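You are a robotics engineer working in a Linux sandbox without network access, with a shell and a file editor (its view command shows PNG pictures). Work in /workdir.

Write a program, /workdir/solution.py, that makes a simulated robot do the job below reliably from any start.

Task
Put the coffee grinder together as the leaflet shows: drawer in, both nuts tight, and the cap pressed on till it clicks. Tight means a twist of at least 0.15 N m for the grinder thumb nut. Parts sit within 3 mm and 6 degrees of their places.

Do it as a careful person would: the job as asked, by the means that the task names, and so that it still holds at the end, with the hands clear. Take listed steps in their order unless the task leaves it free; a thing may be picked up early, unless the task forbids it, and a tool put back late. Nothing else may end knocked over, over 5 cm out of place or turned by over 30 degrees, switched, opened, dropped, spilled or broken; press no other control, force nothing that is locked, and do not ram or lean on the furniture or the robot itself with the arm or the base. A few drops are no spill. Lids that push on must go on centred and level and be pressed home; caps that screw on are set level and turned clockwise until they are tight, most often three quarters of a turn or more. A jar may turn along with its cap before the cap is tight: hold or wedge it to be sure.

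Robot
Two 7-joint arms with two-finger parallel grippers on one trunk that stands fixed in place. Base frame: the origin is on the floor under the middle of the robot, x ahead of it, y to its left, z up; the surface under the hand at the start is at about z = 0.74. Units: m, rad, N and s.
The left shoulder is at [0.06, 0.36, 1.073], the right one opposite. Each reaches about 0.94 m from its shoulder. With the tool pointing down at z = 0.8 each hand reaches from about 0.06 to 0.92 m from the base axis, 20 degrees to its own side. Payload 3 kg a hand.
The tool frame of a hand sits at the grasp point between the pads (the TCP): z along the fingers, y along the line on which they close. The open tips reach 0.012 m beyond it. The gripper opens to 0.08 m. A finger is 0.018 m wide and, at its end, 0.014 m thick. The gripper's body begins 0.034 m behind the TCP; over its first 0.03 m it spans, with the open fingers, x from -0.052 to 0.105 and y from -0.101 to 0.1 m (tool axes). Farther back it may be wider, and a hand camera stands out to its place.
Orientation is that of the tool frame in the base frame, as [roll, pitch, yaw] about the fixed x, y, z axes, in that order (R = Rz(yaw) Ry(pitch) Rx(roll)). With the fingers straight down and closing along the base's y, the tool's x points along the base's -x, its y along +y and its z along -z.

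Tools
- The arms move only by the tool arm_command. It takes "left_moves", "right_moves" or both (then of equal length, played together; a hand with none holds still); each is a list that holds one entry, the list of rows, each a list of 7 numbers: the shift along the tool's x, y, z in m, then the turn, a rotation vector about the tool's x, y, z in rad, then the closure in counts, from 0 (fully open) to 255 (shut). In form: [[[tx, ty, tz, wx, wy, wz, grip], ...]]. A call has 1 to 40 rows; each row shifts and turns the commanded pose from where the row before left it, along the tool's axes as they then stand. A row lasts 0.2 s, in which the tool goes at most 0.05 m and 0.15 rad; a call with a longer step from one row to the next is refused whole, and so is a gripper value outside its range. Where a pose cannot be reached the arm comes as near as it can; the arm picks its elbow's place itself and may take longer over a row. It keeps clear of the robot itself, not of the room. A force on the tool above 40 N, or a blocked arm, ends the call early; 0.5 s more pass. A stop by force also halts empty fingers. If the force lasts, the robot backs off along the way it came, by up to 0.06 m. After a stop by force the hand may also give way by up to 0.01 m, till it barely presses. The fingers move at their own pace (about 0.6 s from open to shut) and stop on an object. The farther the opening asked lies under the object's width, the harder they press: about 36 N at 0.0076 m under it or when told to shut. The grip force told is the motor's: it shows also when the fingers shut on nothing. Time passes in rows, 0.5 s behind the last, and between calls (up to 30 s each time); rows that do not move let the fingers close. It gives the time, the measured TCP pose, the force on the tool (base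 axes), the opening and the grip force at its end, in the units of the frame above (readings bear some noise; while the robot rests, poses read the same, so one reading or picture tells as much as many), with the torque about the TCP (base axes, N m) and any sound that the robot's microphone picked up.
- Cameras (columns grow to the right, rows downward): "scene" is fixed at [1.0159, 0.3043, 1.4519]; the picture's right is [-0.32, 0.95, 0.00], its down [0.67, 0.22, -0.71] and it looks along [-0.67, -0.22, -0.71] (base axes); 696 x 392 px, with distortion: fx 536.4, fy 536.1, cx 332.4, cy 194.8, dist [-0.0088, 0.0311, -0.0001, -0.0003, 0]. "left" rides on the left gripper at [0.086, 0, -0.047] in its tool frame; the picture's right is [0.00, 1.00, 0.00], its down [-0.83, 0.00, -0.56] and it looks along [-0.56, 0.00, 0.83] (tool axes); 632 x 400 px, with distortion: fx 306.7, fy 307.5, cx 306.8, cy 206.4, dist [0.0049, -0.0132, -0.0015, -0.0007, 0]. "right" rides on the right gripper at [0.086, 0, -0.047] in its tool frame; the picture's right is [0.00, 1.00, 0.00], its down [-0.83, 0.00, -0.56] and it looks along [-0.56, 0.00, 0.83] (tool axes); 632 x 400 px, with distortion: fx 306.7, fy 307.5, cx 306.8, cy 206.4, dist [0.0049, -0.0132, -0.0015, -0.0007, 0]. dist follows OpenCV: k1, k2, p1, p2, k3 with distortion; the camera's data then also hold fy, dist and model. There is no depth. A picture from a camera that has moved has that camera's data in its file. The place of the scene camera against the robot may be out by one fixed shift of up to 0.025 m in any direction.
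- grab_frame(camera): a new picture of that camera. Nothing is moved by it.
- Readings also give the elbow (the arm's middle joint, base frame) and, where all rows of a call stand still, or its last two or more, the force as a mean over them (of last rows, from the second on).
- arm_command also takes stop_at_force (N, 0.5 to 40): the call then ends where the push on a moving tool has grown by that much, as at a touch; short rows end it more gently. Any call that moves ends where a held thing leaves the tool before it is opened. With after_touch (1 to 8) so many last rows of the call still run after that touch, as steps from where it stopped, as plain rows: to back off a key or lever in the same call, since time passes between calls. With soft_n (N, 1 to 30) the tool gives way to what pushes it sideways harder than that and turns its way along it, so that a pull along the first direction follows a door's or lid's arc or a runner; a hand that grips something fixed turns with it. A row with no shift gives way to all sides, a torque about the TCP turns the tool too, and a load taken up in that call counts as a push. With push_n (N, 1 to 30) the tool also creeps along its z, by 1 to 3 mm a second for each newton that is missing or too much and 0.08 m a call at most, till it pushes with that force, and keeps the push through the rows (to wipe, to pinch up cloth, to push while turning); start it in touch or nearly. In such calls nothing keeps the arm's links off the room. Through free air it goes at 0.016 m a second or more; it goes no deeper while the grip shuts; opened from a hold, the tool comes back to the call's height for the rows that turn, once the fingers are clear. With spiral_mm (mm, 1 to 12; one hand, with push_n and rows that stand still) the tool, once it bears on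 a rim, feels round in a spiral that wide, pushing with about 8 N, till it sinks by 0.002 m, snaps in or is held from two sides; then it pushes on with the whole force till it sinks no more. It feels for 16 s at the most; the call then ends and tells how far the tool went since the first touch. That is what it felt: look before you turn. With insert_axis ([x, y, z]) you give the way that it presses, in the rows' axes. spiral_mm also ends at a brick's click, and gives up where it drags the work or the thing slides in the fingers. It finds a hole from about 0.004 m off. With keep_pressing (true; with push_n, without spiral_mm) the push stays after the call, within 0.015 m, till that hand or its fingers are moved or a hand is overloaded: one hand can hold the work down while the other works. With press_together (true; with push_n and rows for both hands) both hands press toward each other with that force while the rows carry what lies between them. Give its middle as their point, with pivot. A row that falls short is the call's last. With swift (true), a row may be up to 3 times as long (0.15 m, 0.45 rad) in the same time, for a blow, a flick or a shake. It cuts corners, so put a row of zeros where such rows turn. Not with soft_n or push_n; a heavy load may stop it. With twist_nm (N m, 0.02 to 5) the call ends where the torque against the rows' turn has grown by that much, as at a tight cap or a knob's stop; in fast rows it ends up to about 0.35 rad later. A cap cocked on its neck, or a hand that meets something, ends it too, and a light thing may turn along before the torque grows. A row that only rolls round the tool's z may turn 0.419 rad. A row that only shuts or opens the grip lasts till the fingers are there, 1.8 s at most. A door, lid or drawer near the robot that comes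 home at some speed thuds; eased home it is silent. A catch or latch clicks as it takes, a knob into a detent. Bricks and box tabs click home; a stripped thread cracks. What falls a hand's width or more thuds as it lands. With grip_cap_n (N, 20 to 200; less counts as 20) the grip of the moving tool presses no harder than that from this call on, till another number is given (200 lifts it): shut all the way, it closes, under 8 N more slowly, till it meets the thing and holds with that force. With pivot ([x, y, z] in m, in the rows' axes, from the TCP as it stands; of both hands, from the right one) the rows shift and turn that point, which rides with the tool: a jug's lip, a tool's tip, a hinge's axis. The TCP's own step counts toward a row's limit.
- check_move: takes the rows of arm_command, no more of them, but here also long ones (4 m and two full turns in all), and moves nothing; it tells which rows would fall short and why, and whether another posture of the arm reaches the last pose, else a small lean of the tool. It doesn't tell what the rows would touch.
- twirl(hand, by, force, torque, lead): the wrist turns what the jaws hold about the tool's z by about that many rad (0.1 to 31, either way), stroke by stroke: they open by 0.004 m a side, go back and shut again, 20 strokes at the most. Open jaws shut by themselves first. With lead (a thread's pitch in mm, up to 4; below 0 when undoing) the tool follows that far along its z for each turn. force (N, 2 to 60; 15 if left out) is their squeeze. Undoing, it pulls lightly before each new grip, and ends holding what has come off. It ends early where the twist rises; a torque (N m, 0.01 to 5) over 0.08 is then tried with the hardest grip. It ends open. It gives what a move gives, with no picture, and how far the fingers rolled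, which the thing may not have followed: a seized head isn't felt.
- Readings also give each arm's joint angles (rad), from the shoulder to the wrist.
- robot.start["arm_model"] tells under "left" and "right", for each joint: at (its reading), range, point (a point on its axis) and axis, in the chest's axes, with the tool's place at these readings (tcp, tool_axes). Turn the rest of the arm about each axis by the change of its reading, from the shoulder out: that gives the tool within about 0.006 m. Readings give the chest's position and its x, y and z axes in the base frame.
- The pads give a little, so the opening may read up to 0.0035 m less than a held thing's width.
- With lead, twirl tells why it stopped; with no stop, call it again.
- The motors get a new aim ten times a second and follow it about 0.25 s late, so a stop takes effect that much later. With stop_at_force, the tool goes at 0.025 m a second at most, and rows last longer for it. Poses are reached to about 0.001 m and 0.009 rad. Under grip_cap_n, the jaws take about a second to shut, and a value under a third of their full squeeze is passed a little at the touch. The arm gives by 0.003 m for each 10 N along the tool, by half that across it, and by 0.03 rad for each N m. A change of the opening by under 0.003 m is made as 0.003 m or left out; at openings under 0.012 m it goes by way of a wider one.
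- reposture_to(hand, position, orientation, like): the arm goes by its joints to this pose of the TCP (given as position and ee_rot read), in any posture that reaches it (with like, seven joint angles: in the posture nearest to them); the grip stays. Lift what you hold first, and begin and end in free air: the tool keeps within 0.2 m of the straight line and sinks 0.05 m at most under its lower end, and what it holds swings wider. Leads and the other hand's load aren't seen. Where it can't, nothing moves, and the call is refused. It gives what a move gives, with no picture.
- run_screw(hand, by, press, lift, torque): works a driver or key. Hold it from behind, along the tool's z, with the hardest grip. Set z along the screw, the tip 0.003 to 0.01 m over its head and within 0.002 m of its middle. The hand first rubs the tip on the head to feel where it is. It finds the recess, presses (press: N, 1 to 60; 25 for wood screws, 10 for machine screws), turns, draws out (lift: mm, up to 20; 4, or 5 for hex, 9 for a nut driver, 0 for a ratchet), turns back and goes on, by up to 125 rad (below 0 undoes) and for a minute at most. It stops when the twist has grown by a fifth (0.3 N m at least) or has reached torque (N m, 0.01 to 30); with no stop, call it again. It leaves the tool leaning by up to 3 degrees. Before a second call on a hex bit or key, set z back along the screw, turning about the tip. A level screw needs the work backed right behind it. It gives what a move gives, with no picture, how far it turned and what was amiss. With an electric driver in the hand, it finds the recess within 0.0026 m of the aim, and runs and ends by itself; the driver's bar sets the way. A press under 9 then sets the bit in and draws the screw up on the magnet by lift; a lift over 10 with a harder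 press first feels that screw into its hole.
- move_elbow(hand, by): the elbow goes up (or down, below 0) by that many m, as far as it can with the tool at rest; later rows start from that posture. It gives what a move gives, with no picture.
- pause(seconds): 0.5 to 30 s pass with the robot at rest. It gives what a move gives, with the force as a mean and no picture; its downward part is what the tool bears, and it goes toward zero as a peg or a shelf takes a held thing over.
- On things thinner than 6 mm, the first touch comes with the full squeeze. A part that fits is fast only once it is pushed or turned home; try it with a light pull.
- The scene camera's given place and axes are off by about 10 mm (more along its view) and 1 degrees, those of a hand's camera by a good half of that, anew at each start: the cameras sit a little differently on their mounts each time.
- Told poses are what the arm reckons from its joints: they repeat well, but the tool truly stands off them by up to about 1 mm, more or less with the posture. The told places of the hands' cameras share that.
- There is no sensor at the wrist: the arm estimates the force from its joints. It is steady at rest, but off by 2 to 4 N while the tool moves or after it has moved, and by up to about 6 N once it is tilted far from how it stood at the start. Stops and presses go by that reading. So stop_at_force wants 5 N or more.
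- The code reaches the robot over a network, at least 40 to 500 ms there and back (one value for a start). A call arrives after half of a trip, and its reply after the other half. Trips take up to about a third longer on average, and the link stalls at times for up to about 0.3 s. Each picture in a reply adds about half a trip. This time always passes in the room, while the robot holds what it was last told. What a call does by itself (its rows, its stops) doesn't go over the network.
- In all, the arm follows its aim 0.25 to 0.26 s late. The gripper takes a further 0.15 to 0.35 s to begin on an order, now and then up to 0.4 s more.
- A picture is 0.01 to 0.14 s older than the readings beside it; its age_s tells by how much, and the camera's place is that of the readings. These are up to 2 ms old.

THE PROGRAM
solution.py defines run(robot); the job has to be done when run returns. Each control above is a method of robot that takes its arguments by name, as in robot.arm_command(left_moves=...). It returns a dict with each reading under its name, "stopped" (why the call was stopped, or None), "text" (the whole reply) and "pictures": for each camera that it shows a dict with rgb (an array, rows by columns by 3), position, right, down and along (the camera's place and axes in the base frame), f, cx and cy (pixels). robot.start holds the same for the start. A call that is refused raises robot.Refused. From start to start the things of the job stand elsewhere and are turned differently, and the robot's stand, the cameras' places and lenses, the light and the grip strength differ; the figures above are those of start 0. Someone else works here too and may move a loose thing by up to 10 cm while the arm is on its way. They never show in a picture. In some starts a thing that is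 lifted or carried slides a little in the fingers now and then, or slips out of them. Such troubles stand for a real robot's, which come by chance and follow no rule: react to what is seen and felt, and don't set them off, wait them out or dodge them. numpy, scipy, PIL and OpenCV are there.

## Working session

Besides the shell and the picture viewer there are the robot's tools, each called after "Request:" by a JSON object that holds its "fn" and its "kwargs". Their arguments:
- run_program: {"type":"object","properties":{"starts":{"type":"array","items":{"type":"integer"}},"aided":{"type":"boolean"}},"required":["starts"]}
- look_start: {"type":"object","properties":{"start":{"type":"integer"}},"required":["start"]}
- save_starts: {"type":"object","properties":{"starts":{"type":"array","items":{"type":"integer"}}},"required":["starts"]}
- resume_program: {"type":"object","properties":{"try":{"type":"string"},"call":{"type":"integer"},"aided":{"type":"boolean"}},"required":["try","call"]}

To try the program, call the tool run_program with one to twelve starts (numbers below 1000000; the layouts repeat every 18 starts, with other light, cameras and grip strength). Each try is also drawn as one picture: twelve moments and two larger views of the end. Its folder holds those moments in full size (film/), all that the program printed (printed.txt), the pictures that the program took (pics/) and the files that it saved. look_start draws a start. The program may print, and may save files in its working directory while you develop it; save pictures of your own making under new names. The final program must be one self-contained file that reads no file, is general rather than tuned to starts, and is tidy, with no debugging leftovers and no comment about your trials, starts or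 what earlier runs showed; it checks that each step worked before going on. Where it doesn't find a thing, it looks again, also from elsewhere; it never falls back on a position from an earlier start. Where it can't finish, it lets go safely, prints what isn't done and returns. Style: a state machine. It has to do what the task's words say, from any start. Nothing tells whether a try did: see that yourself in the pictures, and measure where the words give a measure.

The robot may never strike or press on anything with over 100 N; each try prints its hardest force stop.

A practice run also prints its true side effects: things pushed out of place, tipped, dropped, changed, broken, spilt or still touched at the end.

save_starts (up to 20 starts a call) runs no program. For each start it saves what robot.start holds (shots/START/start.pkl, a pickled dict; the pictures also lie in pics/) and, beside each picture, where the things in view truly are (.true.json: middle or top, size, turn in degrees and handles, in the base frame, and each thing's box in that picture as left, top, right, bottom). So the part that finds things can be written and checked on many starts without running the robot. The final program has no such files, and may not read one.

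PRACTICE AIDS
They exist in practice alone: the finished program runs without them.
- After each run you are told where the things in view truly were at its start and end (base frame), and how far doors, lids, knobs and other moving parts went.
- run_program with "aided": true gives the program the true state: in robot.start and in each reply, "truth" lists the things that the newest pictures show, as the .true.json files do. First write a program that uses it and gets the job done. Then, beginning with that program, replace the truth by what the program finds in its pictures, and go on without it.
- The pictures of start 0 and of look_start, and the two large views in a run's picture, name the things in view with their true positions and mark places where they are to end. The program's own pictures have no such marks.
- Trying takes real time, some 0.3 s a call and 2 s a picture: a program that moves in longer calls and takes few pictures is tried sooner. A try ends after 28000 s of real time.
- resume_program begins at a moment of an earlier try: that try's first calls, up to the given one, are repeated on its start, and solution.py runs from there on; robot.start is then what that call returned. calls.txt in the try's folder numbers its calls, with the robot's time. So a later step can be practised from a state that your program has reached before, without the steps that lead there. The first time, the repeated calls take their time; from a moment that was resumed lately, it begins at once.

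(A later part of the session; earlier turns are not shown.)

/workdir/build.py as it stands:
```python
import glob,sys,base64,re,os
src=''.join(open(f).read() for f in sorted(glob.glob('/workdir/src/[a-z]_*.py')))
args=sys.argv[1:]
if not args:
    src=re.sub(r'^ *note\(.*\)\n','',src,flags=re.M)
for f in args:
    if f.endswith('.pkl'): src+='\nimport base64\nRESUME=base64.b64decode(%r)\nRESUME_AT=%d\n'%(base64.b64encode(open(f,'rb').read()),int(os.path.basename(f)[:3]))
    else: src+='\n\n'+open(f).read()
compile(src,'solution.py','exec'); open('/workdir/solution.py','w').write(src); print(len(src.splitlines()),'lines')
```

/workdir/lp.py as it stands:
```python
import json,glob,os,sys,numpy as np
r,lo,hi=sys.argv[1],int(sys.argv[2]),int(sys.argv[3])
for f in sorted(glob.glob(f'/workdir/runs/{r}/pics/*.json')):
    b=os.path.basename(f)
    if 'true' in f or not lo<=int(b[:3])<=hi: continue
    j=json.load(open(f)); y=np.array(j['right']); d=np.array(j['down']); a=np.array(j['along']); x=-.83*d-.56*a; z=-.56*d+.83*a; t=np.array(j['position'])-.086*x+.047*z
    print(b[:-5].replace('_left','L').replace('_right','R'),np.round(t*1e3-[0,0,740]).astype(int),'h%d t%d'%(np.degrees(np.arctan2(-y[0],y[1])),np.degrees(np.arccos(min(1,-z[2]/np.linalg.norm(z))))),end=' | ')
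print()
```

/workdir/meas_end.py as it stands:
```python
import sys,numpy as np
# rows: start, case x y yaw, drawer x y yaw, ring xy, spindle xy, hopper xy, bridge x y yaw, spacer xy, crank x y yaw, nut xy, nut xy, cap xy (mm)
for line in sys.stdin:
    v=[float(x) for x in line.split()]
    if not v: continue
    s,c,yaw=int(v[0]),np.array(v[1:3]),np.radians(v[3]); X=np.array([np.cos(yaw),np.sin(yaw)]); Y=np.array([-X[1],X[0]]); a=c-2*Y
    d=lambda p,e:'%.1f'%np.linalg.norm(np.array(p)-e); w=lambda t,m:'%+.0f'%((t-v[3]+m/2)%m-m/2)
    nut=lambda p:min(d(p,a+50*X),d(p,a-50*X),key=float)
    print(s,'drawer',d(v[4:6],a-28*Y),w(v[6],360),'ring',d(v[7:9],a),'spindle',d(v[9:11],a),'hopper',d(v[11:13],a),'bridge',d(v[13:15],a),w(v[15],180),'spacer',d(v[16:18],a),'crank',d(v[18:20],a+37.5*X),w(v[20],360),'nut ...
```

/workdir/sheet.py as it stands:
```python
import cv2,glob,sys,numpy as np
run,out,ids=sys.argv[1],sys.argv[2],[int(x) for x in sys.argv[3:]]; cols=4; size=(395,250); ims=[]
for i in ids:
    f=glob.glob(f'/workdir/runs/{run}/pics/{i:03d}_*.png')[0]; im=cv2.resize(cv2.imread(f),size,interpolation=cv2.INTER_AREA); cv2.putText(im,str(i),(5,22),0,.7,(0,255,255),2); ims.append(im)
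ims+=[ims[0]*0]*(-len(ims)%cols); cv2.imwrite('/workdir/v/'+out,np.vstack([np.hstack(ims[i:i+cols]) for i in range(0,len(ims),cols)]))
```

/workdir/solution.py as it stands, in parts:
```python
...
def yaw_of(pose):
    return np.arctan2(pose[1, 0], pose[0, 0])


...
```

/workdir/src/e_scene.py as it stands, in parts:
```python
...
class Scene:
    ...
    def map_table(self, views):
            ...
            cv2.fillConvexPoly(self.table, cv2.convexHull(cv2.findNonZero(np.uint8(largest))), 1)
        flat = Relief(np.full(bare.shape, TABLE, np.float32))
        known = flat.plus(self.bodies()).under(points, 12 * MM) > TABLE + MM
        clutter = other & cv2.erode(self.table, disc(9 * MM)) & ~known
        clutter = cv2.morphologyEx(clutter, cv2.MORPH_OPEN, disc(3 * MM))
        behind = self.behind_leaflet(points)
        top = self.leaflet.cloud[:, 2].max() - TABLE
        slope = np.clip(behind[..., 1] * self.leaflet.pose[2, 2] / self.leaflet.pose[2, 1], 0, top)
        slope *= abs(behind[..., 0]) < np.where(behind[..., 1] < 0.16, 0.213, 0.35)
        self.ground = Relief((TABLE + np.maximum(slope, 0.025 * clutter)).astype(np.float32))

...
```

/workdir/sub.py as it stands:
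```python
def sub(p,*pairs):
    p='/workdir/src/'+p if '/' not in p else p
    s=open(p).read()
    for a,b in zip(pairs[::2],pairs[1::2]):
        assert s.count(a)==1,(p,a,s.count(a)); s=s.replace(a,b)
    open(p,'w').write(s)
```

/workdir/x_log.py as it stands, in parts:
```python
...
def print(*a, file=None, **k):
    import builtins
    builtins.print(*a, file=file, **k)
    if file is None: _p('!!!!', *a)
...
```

```bash
cd /workdir && PYTHONPATH=/workdir python3 - <<'E'
from sub import sub
sub('e_scene.py',
"""        slope *= abs(behind[..., 0]) < np.where(behind[..., 1] < 0.16, 0.213, 0.35)
""",
"""        far_side = np.where(behind[..., 1] < 0.16, 0.213, 0.35)     # another stands behind it
        slope *= (-0.213 < behind[..., 0]) & (behind[..., 0] < far_side)
""")
E
python3 build.py && awk 'length>100' solution.py; python3 -m py_compile solution.py && cp solution.py final_v5.py; diff final_v4.py final_v5.py
python3 - <<'E'
from dev import *
print([round(float(np.degrees(yaw_of(pickle.load(open(f'v/scene{s}.pkl','rb')).leaflet.pose)))) for s in range(18)])
E
```

```text
2751 lines
1316c1316,1317
<         slope *= abs(behind[..., 0]) < np.where(behind[..., 1] < 0.16, 0.213, 0.35)
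---
>         far_side = np.where(behind[..., 1] < 0.16, 0.213, 0.35)     # another stands behind it
>         slope *= (-0.213 < behind[..., 0]) & (behind[..., 0] < far_side)
[1, 0, 0, 0, 0, 1, -1, -1, 1, 0, 0, -1, 0, 0, 0, 0, -1, 0]
```

Request:
{"fn": "run_program", "kwargs": {"starts": [209,214,215,216,217,218]}}

```text
start 209: the program ran to its end; ended at 1529 s after 654 calls; force stops 2, the hardest at 40 N; side effects: none; picture: runs/041_start209/film.png
truly, at the start (base frame, m): grinder case middle [0.552, -0.024, 0.805], turned 100.0 degrees; grounds drawer middle [0.755, 0.091, 0.758], turned 179.0 degrees; grinding ring middle [0.559, 0.155, 0.752], turned -66.0 degrees; grinder spindle middle [0.727, -0.045, 0.798], turned 152.0 degrees; brass hopper middle [0.855, 0.065, 0.758], turned 122.0 degrees; green bridge middle [0.394, -0.084, 0.756], turned 168.0 degrees; black spacer middle [0.399, 0.01, 0.75], turned -145.0 degrees; grinder crank middle [0.33, 0.107, 0.759], turned 97.0 degrees; grinder thumb nut middle [0.474, 0.168, 0.747], turned 80.0 degrees; grinder thumb nut middle [0.644, 0.134, 0.747], turned 37.0 degrees; red dome cap middle [0.298, -0.186, 0.748], turned 173.0 degrees; grinder leaflet middle [0.597, -0.239, 0.873], turned 179.0 degrees; bridge rest middle [0.394, -0.084, 0.746], turned 168.0 degrees; box leaflet middle [0.63, -0.456, 0.873], turned 0.0 degrees
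truly, at the end (base frame, m): grinder case middle [0.555, -0.025, 0.805], turned -156.0 degrees; grounds drawer middle [0.542, 0.002, 0.768], turned -156.0 degrees; grinding ring middle [0.555, -0.023, 0.812], turned -95.0 degrees; grinder spindle middle [0.555, -0.024, 0.852], turned -158.0 degrees; brass hopper middle [0.554, -0.022, 0.83], turned -59.0 degrees; green bridge middle [0.554, -0.023, 0.856], turned -156.0 degrees; black spacer middle [0.555, -0.024, 0.87], turned -168.0 degrees; grinder crank middle [0.381, -0.051, 0.753], turned 71.0 degrees; grinder thumb nut middle [0.509, -0.044, 0.867], turned 31.0 degrees; grinder thumb nut middle [0.6, -0.003, 0.867], turned -6.0 degrees; red dome cap middle [0.339, -0.005, 0.748], turned -159.0 degrees; red tin middle [0.36, -0.587, 0.75], turned -5.0 degrees
drawer: the move was stopped: stopped in row 9 (right hand): the held thing left the tool; the commanded pose is now the measured one
hopper: it is not home yet
crank: the move was stopped: stopped in row 9 (left hand): the held thing left the tool; the commanded pose is now the measured one
crank: the crank has to be moved on the table first
crank: the crank is not in the fingers
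crank: the crank has to be moved on the table first
crank: the crank is not in the fingers
crank: the crank has to be moved on the table first
crank: the crank is not in the fingers
crank: the crank has to be moved on the table first
crank: the crank is not in the fingers
crank: the crank has to be moved on the table first
crank: the crank is not in the fingers
crank: the crank has to be moved on the table first
crank: the crank is not in the fingers
crank: the crank has to be moved on the table first
crank: the crank is not in the fingers
crank: the crank has to be moved on the table first
crank: the crank is not in the fingers
Not done: crank, cap

start 214: the program ran to its end; ended at 706 s after 341 calls; force stops 0; side effects: none; picture: runs/041_start214/film.png
truly, at the start (base frame, m): grinder case middle [0.514, -0.064, 0.805], turned -174.0 degrees; grounds drawer middle [0.458, 0.111, 0.758], turned 72.0 degrees; grinding ring middle [0.339, 0.054, 0.752], turned -104.0 degrees; grinder spindle middle [0.64, -0.093, 0.798], turned -172.0 degrees; brass hopper middle [0.773, -0.019, 0.758], turned 9.0 degrees; green bridge middle [0.328, -0.151, 0.756], turned 180.0 degrees; black spacer middle [0.552, 0.064, 0.75], turned 169.0 degrees; grinder crank middle [0.671, 0.047, 0.759], turned -103.0 degrees; grinder thumb nut middle [0.364, -0.02, 0.747], turned 175.0 degrees; grinder thumb nut middle [0.297, 0.109, 0.747], turned 59.0 degrees; red dome cap middle [0.616, 0.024, 0.748], turned -71.0 degrees; grinder leaflet middle [0.516, -0.293, 0.873], turned 179.0 degrees; box leaflet middle [0.58, -0.506, 0.873], turned 0.0 degrees; spindle block middle [0.64, -0.093, 0.75], turned -172.0 degrees; bridge rest middle [0.328, -0.151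, 0.746], turned 180.0 degrees
truly, at the end (base frame, m): grinder case middle [0.514, -0.066, 0.805], turned -174.0 degrees; grounds drawer middle [0.512, -0.036, 0.768], turned -174.0 degrees; grinding ring middle [0.515, -0.063, 0.812], turned -143.0 degrees; grinder spindle middle [0.514, -0.064, 0.853], turned -176.0 degrees; brass hopper middle [0.514, -0.064, 0.83], turned 16.0 degrees; green bridge middle [0.515, -0.063, 0.856], turned 6.0 degrees; black spacer middle [0.514, -0.063, 0.87], turned -133.0 degrees; grinder crank middle [0.476, -0.068, 0.896], turned -173.0 degrees; grinder thumb nut middle [0.564, -0.059, 0.867], turned 159.0 degrees; grinder thumb nut middle [0.464, -0.069, 0.867], turned -6.0 degrees; red dome cap middle [0.513, -0.064, 0.905], turned -42.0 degrees

start 215: the program ran to its end; ended at 723 s after 354 calls; force stops 0; side effects: none; picture: runs/041_start215/film.png
truly, at the start (base frame, m): grinder case middle [0.736, -0.054, 0.805], turned -57.0 degrees; grounds drawer middle [0.445, -0.001, 0.758], turned 12.0 degrees; grinding ring middle [0.554, -0.122, 0.752], turned -2.0 degrees; grinder spindle middle [0.689, -0.233, 0.798], turned 168.0 degrees; brass hopper middle [0.793, -0.217, 0.758], turned 165.0 degrees; green bridge middle [0.424, -0.175, 0.756], turned 170.0 degrees; black spacer middle [0.453, -0.106, 0.75], turned -104.0 degrees; grinder crank middle [0.582, -0.227, 0.759], turned 36.0 degrees; grinder thumb nut middle [0.328, -0.124, 0.747], turned -176.0 degrees; grinder thumb nut middle [0.526, -0.034, 0.747], turned 107.0 degrees; red dome cap middle [0.326, -0.17, 0.748], turned -43.0 degrees; grinder leaflet middle [0.543, -0.396, 0.873], turned -180.0 degrees; bridge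 rest middle [0.424, -0.175, 0.746], turned 170.0 degrees; spindle block middle [0.689, -0.233, 0.75], turned 168.0 degrees
truly, at the end (base frame, m): grinder case middle [0.66, -0.013, 0.805], turned -24.0 degrees; grinding ring middle [0.659, -0.015, 0.812], turned -47.0 degrees; grinder spindle middle [0.659, -0.015, 0.853], turned 174.0 degrees; brass hopper middle [0.659, -0.015, 0.83], turned 166.0 degrees; green bridge middle [0.659, -0.015, 0.856], turned -24.0 degrees; black spacer middle [0.659, -0.015, 0.87], turned -87.0 degrees; grinder crank middle [0.695, -0.03, 0.896], turned -24.0 degrees; grinder thumb nut middle [0.705, -0.035, 0.867], turned -167.0 degrees; grinder thumb nut middle [0.614, 0.006, 0.867], turned 69.0 degrees; red dome cap middle [0.661, -0.015, 0.905], turned -47.0 degrees
nut 1: the nut is not where it was

start 216: the program ran to its end; ended at 1907 s after 758 calls; force stops 0; side effects: cg crank on the floor; picture: runs/041_start216/film.png
truly, at the start (base frame, m): grinder case middle [0.513, -0.052, 0.805], turned -90.0 degrees; grounds drawer middle [0.476, 0.104, 0.758], turned -127.0 degrees; grinding ring middle [0.33, -0.009, 0.752], turned -113.0 degrees; grinder spindle middle [0.632, -0.095, 0.798], turned 180.0 degrees; brass hopper middle [0.654, 0.035, 0.758], turned -9.0 degrees; green bridge middle [0.32, -0.092, 0.756], turned -161.0 degrees; black spacer middle [0.4, 0.01, 0.75], turned 27.0 degrees; grinder crank middle [0.643, 0.161, 0.759], turned 29.0 degrees; grinder thumb nut middle [0.439, 0.199, 0.747], turned 69.0 degrees; grinder thumb nut middle [0.38, 0.111, 0.747], turned -43.0 degrees; red dome cap middle [0.349, 0.049, 0.748], turned 176.0 degrees; grinder leaflet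 middle [0.533, -0.242, 0.873], turned -179.0 degrees; box leaflet middle [0.58, -0.456, 0.873], turned 0.0 degrees; spindle block middle [0.632, -0.095, 0.75], turned 180.0 degrees; enamel clock face middle [0.845, -0.275, 0.754], turned 180.0 degrees; dial rest middle [0.845, -0.275, 0.746], turned 180.0 degrees
truly, at the end (base frame, m): grinder case middle [0.512, -0.056, 0.805], turned 179.0 degrees; grounds drawer middle [0.512, -0.026, 0.768], turned 179.0 degrees; grinding ring middle [0.512, -0.053, 0.812], turned -68.0 degrees; grinder spindle middle [0.512, -0.053, 0.852], turned 176.0 degrees; brass hopper middle [0.512, -0.053, 0.83], turned 115.0 degrees; green bridge middle [0.512, -0.053, 0.856], turned -1.0 degrees; black spacer middle [0.513, -0.054, 0.87], turned -10.0 degrees; grinder thumb nut middle [0.562, -0.054, 0.867], turned 74.0 degrees; grinder thumb nut middle [0.462, -0.053, 0.867], turned -97.0 degrees; red dome cap middle [0.349, 0.049, 0.748], turned 176.0 degrees
crank: the move was stopped: stopped in row 6 (left hand): the held thing left the tool; the commanded pose is now the measured one
crank: the crank was not found
crank: the crank was not found
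crank: the crank was not found
crank: the crank was not found
crank: the crank was not found
crank: the crank was not found
crank: the crank was not found
crank: the crank was not found
crank: the crank was not found
crank: the crank was not found
crank: the crank was not found
crank: the crank was not found
crank: the crank was not found
crank: the crank was not found
crank: the crank was not found
crank: the crank was not found
Not done: crank, cap

start 217: the program ran to its end; ended at 610 s after 346 calls; force stops 0; side effects: none; picture: runs/041_start217/film.png
truly, at the start (base frame, m): grinder case middle [0.559, -0.068, 0.805], turned 178.0 degrees; grounds drawer middle [0.677, 0.148, 0.758], turned 20.0 degrees; grinding ring middle [0.332, 0.097, 0.752], turned 66.0 degrees; grinder spindle middle [0.678, -0.098, 0.798], turned 174.0 degrees; brass hopper middle [0.703, 0.01, 0.758], turned 125.0 degrees; green bridge middle [0.405, -0.097, 0.756], turned 164.0 degrees; black spacer middle [0.349, -0.034, 0.75], turned -101.0 degrees; grinder crank middle [0.478, 0.086, 0.759], turned -2.0 degrees; grinder thumb nut middle [0.41, 0.133, 0.747], turned -128.0 degrees; grinder thumb nut middle [0.59, 0.086, 0.747], turned 25.0 degrees; red dome cap middle [0.448, 0.016, 0.748], turned -6.0 degrees; grinder leaflet middle [0.56, -0.244, 0.873], turned 180.0 degrees; bridge rest middle [0.405, -0.097, 0.746], turned 164.0 degrees; box leaflet middle [0.63, -0.456, 0.873], turned 0.0 degrees; spindle block middle [0.678, -0.098, 0.75], turned 174.0 degrees
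truly, at the end (base frame, m): grinder case middle [0.572, -0.041, 0.805], turned -92.0 degrees; grounds drawer middle [0.541, -0.041, 0.768], turned -92.0 degrees; grinding ring middle [0.57, -0.04, 0.812], turned 97.0 degrees; grinder spindle middle [0.571, -0.041, 0.853], turned 161.0 degrees; brass hopper middle [0.57, -0.041, 0.83], turned -30.0 degrees; green bridge middle [0.57, -0.04, 0.856], turned -92.0 degrees; black spacer middle [0.571, -0.041, 0.87], turned -86.0 degrees; grinder crank middle [0.569, -0.079, 0.897], turned -92.0 degrees; grinder thumb nut middle [0.568, -0.091, 0.867], turned -146.0 degrees; grinder thumb nut middle [0.571, 0.009, 0.867], turned 17.0 degrees; red dome cap middle [0.571, -0.042, 0.905], turned -50.0 degrees

start 218: the program ran to its end; ended at 708 s after 326 calls; force stops 0; side effects: none; picture: runs/041_start218/film.png
truly, at the start (base frame, m): grinder case middle [0.515, -0.011, 0.805], turned 176.0 degrees; grounds drawer middle [0.551, 0.136, 0.758], turned 44.0 degrees; grinding ring middle [0.291, 0.16, 0.752], turned 0.0 degrees; grinder spindle middle [0.636, -0.048, 0.798], turned -167.0 degrees; brass hopper middle [0.742, 0.073, 0.758], turned -145.0 degrees; green bridge middle [0.369, -0.05, 0.756], turned 171.0 degrees; black spacer middle [0.35, 0.22, 0.75], turned 33.0 degrees; grinder crank middle [0.39, 0.104, 0.759], turned 12.0 degrees; grinder thumb nut middle [0.435, 0.229, 0.747], turned 161.0 degrees; grinder thumb nut middle [0.376, 0.02, 0.747], turned 154.0 degrees; red dome cap middle [0.411, 0.166, 0.748], turned 105.0 degrees; grinder leaflet middle [0.51, -0.194, 0.873], turned 180.0 degrees; spindle block middle [0.636, -0.048, 0.75], turned -167.0 degrees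; bridge rest middle [0.369, -0.05, 0.746], turned 171.0 degrees; box leaflet middle [0.58, -0.406, 0.873], turned 0.0 degrees; centre cap middle [0.82, -0.025, 0.748], turned 180.0 degrees
truly, at the end (base frame, m): grinder case middle [0.516, -0.013, 0.805], turned 171.0 degrees; grounds drawer middle [0.521, 0.017, 0.768], turned 171.0 degrees; grinding ring middle [0.517, -0.011, 0.812], turned -32.0 degrees; grinder spindle middle [0.517, -0.011, 0.853], turned -121.0 degrees; brass hopper middle [0.517, -0.011, 0.83], turned -123.0 degrees; green bridge middle [0.517, -0.011, 0.856], turned -9.0 degrees; black spacer middle [0.517, -0.011, 0.87], turned 128.0 degrees; grinder crank middle [0.479, -0.004, 0.896], turned 170.0 degrees; grinder thumb nut middle [0.467, -0.002, 0.867], turned 153.0 degrees; grinder thumb nut middle [0.566, -0.019, 0.867], turned 162.0 degrees; red dome cap middle [0.515, -0.01, 0.905], turned 82.0 degrees; yellow tin middle [0.31, -0.623, 0.75], turned 20.0 degrees
drawer: the drawer has to be moved on the table first
```

```bash
cd /workdir && python3 meas_end.py <<'E'
214 514 -66 -174 512 -36 -174 515 -63 514 -64 514 -64 515 -63 6 514 -63 476 -68 -173 564 -59 464 -69 513 -64
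215 660 -13 -24 0 0 0 659 -15 659 -15 659 -15 659 -15 -24 659 -15 695 -30 -24 705 -35 614 6 661 -15
217 572 -41 -92 541 -41 -92 570 -40 571 -41 570 -41 570 -40 -92 571 -41 569 -79 -92 568 -91 571 9 571 -42
218 516 -13 171 521 17 171 517 -11 517 -11 517 -11 517 -11 -9 517 -11 479 -4 170 467 -2 566 -19 515 -10
E
echo 216; python3 lp.py 041_start216 265 325 | cut -c1-1500; echo 209b;  python3 lp.py 041_start209 330 520 | tr '|' '\n' | awk '{ if ($0 !~ / 3[01][0-9]\]/) printf "%s|", $0}' | cut -c1-2000; echo; echo 209a; python3 lp.py 040_start209 300 400 | tr '|' '\n' | awk '{ if ($0 !~ / 3[01][0-9]\]/) printf "%s|", $0}' | cut -c1-1500; echo; grep -n "'crank': Shape" -A10 src/a_shapes.py; grep -n "^FALLEN" -B48 -A22 src/a_shapes.py
```

```text
214 drawer 1.1 +0 ring 1.6 spindle 0.2 hopper 0.2 bridge 1.6 +0 spacer 1.0 crank 0.5 +1 nuts 0.5 0.2 cap 0.8
215 drawer 649.1 +24 ring 0.3 spindle 0.3 hopper 0.3 bridge 0.3 +0 spacer 0.3 crank 1.6 +0 nuts 0.2 0.7 cap 1.8
217 drawer 1.5 +0 ring 0.9 spindle 1.0 hopper 0.1 bridge 0.9 +0 spacer 1.0 crank 0.7 +0 nuts 0.3 0.7 cap 1.5
218 drawer 0.5 +0 ring 0.7 spindle 0.7 hopper 0.7 bridge 0.7 +0 spacer 0.7 crank 1.2 -1 nuts 1.2 0.3 cap 1.7
216
294L [463 -53 136] h25 t0 | 296L [462 -53 136] h15 t0 | 299L [463 -53 136] h5 t0 | 301L [462 -53 136] h-5 t0 | 303L [462 -53 136] h-15 t0 | 305L [463 -53 137] h-25 t0 | 307L [463 -53 136] h-36 t0 | 309L [462 -53 137] h-46 t0 | 313L [461 -52 136] h25 t0 | 315L [461 -53 136] h15 t0 | 317L [461 -53 137] h5 t0 | 319L [461 -53 136] h-5 t0 | 322L [462 -53 167] h-5 t0 | 324L [399  10  68] h-54 t0 | 
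209b
354L [510 -44 138] h39 t0 | 356L [510 -43 138] h29 t0 | 358L [510 -44 138] h19 t0 | 360L [510 -44 138] h9 t0 | 362L [510 -44 138] h-1 t0 | 364L [510 -44 138] h-11 t0 | 366L [510 -44 138] h-21 t0 | 368L [510 -44 137] h-32 t0 | 372L [510 -44 137] h40 t0 | 375L [510 -44 167] h39 t0 | 378L [398  10  69] h-57 t0 | 381L [400   9  18] h-57 t0 | 383L [400   9  18] h-57 t0 | 387L [555 -25 213] h-80 t0 | 389L [556 -24 188] h-80 t0 | 395L [555 -26 169] h-80 t0 | 397L [334  68  70] h-82 t19 | 400L [335  69  21] h-83 t19 | 402L [335  69  21] h-83 t19 | 436R [415 -50  75] h30 t9 | 440R [415 -50  26] h30 t10 | 442R [415 -50  26] h30 t10 | 474R [406 -66  81] h-167 t27 | 477R [405 -66  32] h-167 t27 | 479R [405 -66  32] h-167 t27 | 514R [405 -70  76] h14 t9 | 517R [406 -70  27] h14 t9 | 519R [407 -69  30] h14 t9 | |

209a
300L [569  42 153] h-80 t0 | 305L [571  51 144] h-79 t0 | 306L [571  51 144] h-79 t0 | 337L [572  52 137] h-21 t0 | 339L [571  52 137] h-31 t0 | 341L [571  52 137] h-41 t0 | 344L [571  51 137] h-51 t0 | 346L [571  52 137] h-61 t0 | 348L [571  52 137] h-71 t0 | 350L [571  51 137] h-82 t0 | 352L [570  51 137] h-92 t0 | 356L [570  51 136] h-21 t0 | 358L [570  52 136] h-31 t0 | 361L [571  51 166] h-31 t0 | 363L [399  10  69] h-83 t0 | 366L [400  10  19] h-83 t0 | 368L [400  10  19] h-83 t0 | 371L [601  10 213] h-75 t0 | 373L [601  13 188] h-75 t0 | 380L [600  12 170] h-74 t0 | 382L [334  68  71] h-83 t19 | 383L [334  69  71] h-83 t19 | 386L [336  68  21] h-83 t19 | 388L [336  68  22] h-82 t19 | |

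270:    'crank': Shape([
271-        tube('grey', 9.5, 4.25, 16), hole(4.25, 16), Box('grey', (8, 72), both(5.3), (0, 4.5)),
272-        Lathe('red', [(0, 4.5), (7.8, 4.5), (7.8, 10), (12.8, 21), (13.6, 28), (12.4, 32),
273-                      (10.3, 35), (5, 37.5), (0, 38)], at=(70, 0, 0))], 2 * np.pi),
274-    'cap': Shape([Lathe('red', [(0, 0), (9, 0), (9, 10.6), (7.8, 13.2), (5, 15.2), (0, 16)])], 0),
275-}
276-
277-
278-class Fallen(Shape):
279-    """A part that has fallen over. The fingers can take it across y, where it has this width, at
280-    these spots of the upright part, and tip it back by so much to its next rest (mm, degrees)."""
240-
241-SHAPES = {
242-    'case': Shape([
243-        Box('green', both(62), (-60, 62), (60, PLATE_TOP)), hole(20.5, PLATE_TOP),
244-        Box('wood', both(64), (-60, 64), (0, 10)), Box('wood', both(56), both(56), (46, 60)),
245-        Box('wood', (-56, -29), both(56), (10, 46)), Box('wood', (29, 56), both(56), (10, 46)),
246-        Box('wood', both(29), (30, 55), (10, 46)),
247-        *[Lathe(None, [(0, 79), (5.5, 79), (5.5, 112), (3, 112), (3, 130), (2, STUD_TOP),
248-                       (0, STUD_TOP)], at=(x, 0, 0)) for x in both(STUD_X)]], 2 * np.pi),
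249-    'drawer': Shape([
250-        Box('wood', (-27.5, -23.7), (0, 81.5), (0.5, 33)),
251-        Box('wood', (23.7, 27.5), (0, 81.5), (0.5, 33)),
252-        Box('wood', both(23.7), (77.7, 81.5), (0.5, 33)),
253-        Box('wood', both(23.7), (0, 77.7), (0.5, 4)),
254-        Box('wood', both(33), (-7.6, 0), (0, 35.6)),
255-        Lathe('grey', [(0, 8), (3.8, 8), (3.8, 17), (8, 17), (8, 24.5), (0, 27)],
256-              at=(0, 0, 18), turn=(np.pi / 2, 0, 0))], 2 * np.pi),
257-    'ring': Shape([tube('grey', 19.5, 13.5, 24), hole(13.5, 24)], 0),
258-    'spindle': Shape([Lathe(None, [(0, 0), (12.6, 0), (12.9, 6), (11.8, 11), (5.1, 27.9), (4, 27.9),
259-                                   (4, 101.3), (2.5, 104), (0, 104)])], 0),
260-    'block': Shape([Box('wood', both(28), both(28), (0, 20)), hole(13.8, 20)], np.pi / 2),
261-    'hopper': Shape([Lathe('brass', [(21, 0), (23.6, 0), (23.6, 12), (32.9, 23.5), (37, 36),
262-                                     (34.8, 36), (30.9, 24), (21, 12)])], 0),
263-    'bridge': Shape([Box('green', both(62), both(10), (0, 8)), hole(4.6, 8),
264-                     *[hole(3.6, 8, x) for x in both(STUD_X)]], np.pi),
265-    'rest': Shape([Box('wood', both(31), both(12), (0, 4)),
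266-                   *[Box('wood', (x - 4, x + 4), both(20), (0, 12)) for x in both(35)]], np.pi),
267-    'nut': Shape([Lathe('grey', [(4.2, 0), (7.8, 0), (7.8, 3.8), (11.2, 3.8), (11.2, 14),
268-                                 (3.25, 14), (3.25, 1)]), hole(3.25, 14), hole(3.25, 1)], 0),
269-    'spacer': Shape([tube('dark', 9, 4.45, 20)], 0),
270-    'crank': Shape([
271-        tube('grey', 9.5, 4.25, 16), hole(4.25, 16), Box('grey', (8, 72), both(5.3), (0, 4.5)),
272-        Lathe('red', [(0, 4.5), (7.8, 4.5), (7.8, 10), (12.8, 21), (13.6, 28), (12.4, 32),
273-                      (10.3, 35), (5, 37.5), (0, 38)], at=(70, 0, 0))], 2 * np.pi),
274-    'cap': Shape([Lathe('red', [(0, 0), (9, 0), (9, 10.6), (7.8, 13.2), (5, 15.2), (0, 16)])], 0),
275-}
276-
277-
278-class Fallen(Shape):
279-    """A part that has fallen over. The fingers can take it across y, where it has this width, at
280-    these spots of the upright part, and tip it back by so much to its next rest (mm, degrees)."""
281-
282-    def __init__(self, kind, turns, period, tip, width, *spots):
283-        super().__init__(SHAPES[kind].solids, period, SHAPES[kind].turned(*turns))
284-        self.kind, self.width, self.tip = kind, width, tip
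285-        self.spots = tuple(map(tuple, place(self.lie, np.array(spots) * MM) / MM))
286-
287-
288:FALLEN = (
289-    Fallen('ring', (0, 90), np.pi, 90, 39.6, (-1.5, 0, 18)),
290-    Fallen('spindle', (0, 95.3), 2 * np.pi, 95.3, 7.8, (-2, 0, 48), (-2, 0, 68), (-2, 0, 88)),
291-    Fallen('hopper', (0, 69.6), 2 * np.pi, 69.6, 74, (0, 0, 35.5)),
292-    Fallen('hopper', (0, 180), 0, 110.4, 47.2, (0, 0, 1)),
293-    Fallen('nut', (0, 90), 2 * np.pi, 90, 23, (-2, 0, 15)),
294-    Fallen('nut', (0, 180), 0, 90, 23, (-2, 0, 0)),
295-    Fallen('spacer', (0, 90), np.pi, 90, 18, (-2.5, 0, 18)),
296-    Fallen('crank', (90, 73, -2.4), 2 * np.pi, 73, 18.6, (0, 0, 16)),
297-    Fallen('crank', (-90, 73, 2.4), 2 * np.pi, 73, 18.6, (0, 0, 16)),
298-    Fallen('cap', (0, 90), 2 * np.pi, 90, 18, (-2.5, 0, 13)),
299-)
300-
301-
302-def kind_of(name):
303-    return name.split()[0]
304-
305-
306-@dataclass(frozen=True)
307-class Step:
308-    """One step of the leaflet, in the case's frame (mm, degrees)."""
309-    name: str
310-    seat: tuple
```

View /workdir/runs/041_start216/film.png

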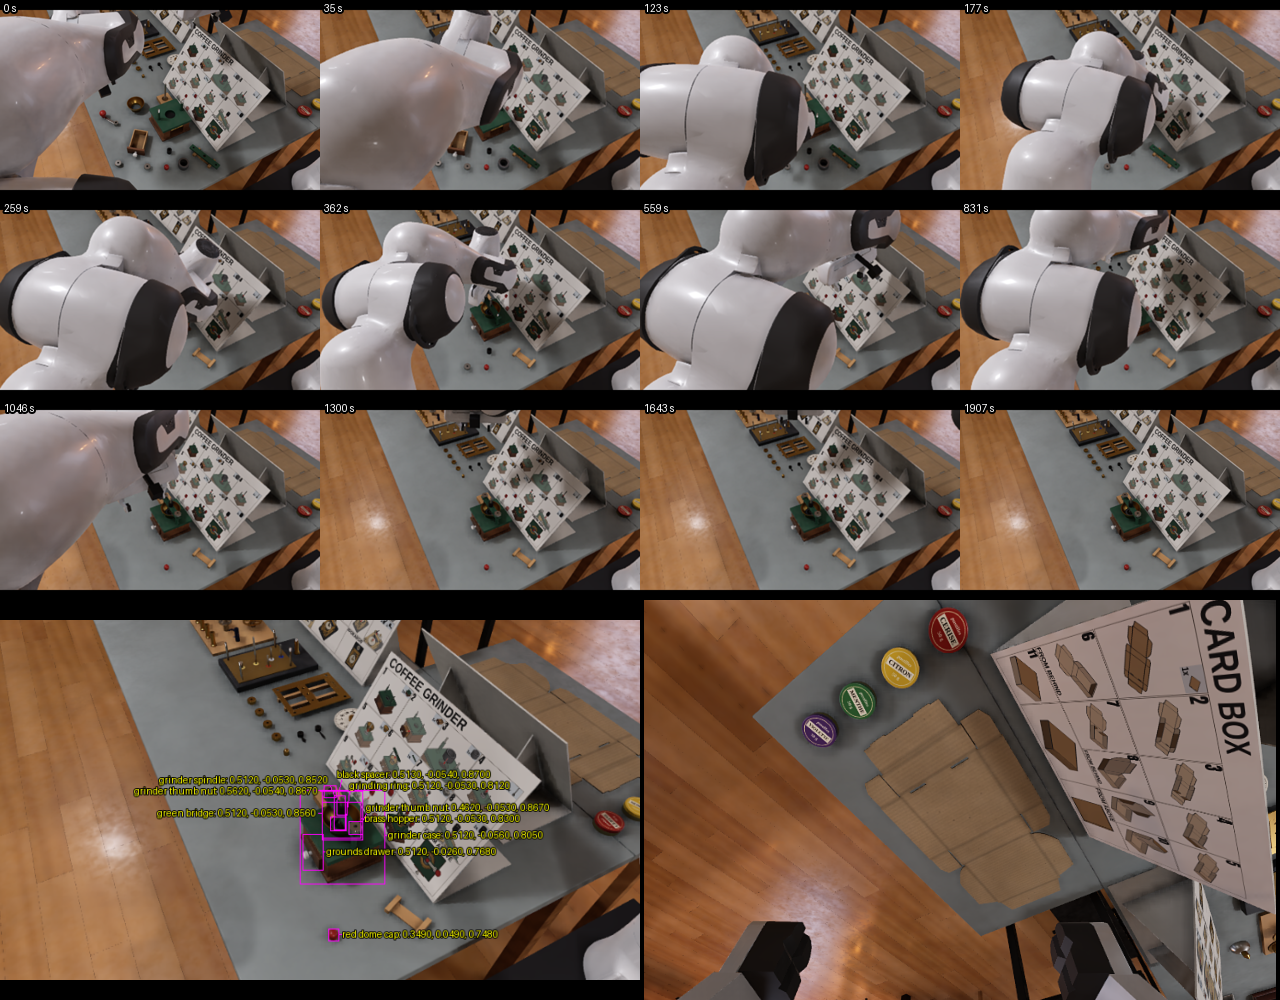

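Request:
{"fn": "look_start", "kwargs": {"start": 215}}

```text
t: 0.0
left_position: [0.5376, 0.1336, 1.104]
left_ee_rot: [3.142, 0.0, -3.142]
left_wrist_force: [0.0, 0.0, 0.0]
left_moment: [0.0, 0.0, 0.0]
left_finger_gap: 0.0801
left_grip_force: 0.0
left_joint angles: [0.356, -0.08, 0.084, 2.077, 0.007, 1.145, 0.438]
left_elbow: [0.1102, 0.3339, 1.3949]
right_position: [0.481, -0.2829, 1.1165]
right_ee_rot: [-3.142, 0.0, -3.141]
right_wrist_force: [0.0, 0.0, 0.0]
right_moment: [0.0, 0.0, 0.0]
right_finger_gap: 0.0801
right_grip_force: 0.2
right_joint angles: [0.087, -0.398, 0.084, 2.365, 0.035, 1.173, 0.152]
right_elbow: [0.0131, -0.357, 1.3958]
chest position: [0.0, 0.0, 1.0732]
chest axes: [[1.0, -0.0002, 0.0], [0.0002, 1.0, 0.0], [0.0, 0.0, 1.0]]
pictures: runs/042_start215/pics/000_scene.png, runs/042_start215/pics/000_right.png, runs/042_start215/pics/000_left.png
```

```bash
cd /workdir; cmp solution.py final_v5.py && echo "solution = v5"; ls -la --time-style=full-iso runs/041*/printed.txt | cut -c30-; python3 lp.py 041_start215 40 130 | cut -c1-1200
```

```text
solution = v5
 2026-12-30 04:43:10.081878209 +0000 runs/041_start209/printed.txt
 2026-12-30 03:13:52.923772514 +0000 runs/041_start214/printed.txt
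 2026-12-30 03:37:53.570054095 +0000 runs/041_start215/printed.txt
 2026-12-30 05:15:47.237790315 +0000 runs/041_start216/printed.txt
 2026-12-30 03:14:51.922116143 +0000 runs/041_start217/printed.txt
 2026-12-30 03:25:21.258087880 +0000 runs/041_start218/printed.txt
044R [769 -32 125] h123 t0 | 047R [770 -33  75] h123 t0 | 050R [770 -33  75] h123 t0 | 054R [670  24 105] h168 t0 | 060R [671  24 125] h168 t0 | 064R [447  -5  85] h102 t0 | 067R [447  -8  33] h102 t0 | 069R [447  -8  33] h102 t0 | 073R [670  16 203] h78 t0 | 076R [ 638 -139   45] h78 t0 | 089R [ 640 -120   82] h78 t0 | 091R [ 555 -120   76] h74 t0 | 095R [ 555 -120   25] h73 t0 | 097R [ 555 -120   26] h73 t0 | 100R [662 -14 169] h40 t0 | 103R [663 -15 103] h40 t1 | 109R [662 -16 115] h39 t0 | 112R [ 691 -232  143] h59 t0 | 115R [ 690 -233   92] h58 t0 | 117R [ 690 -233   92] h58 t0 | 120R [662 -15 230] h78 t0 | 123R [662 -16 175] h78 t0 | 129R [662 -17 177] h78 t0 | 
```

```bash
cd /workdir && python3 sheet.py 041_start215 s215.png 73 76 89 100; grep -c "" runs/041_start215/printed.txt; grep -l "Not done" runs/04[01]*/printed.txt
```

```text
1
runs/040_start209/printed.txt
runs/041_start209/printed.txt
runs/041_start216/printed.txt
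```

View /workdir/v/s215.png

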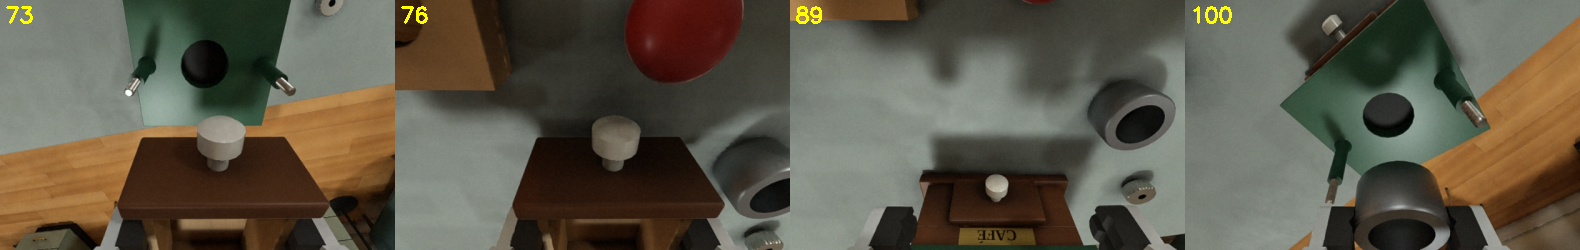

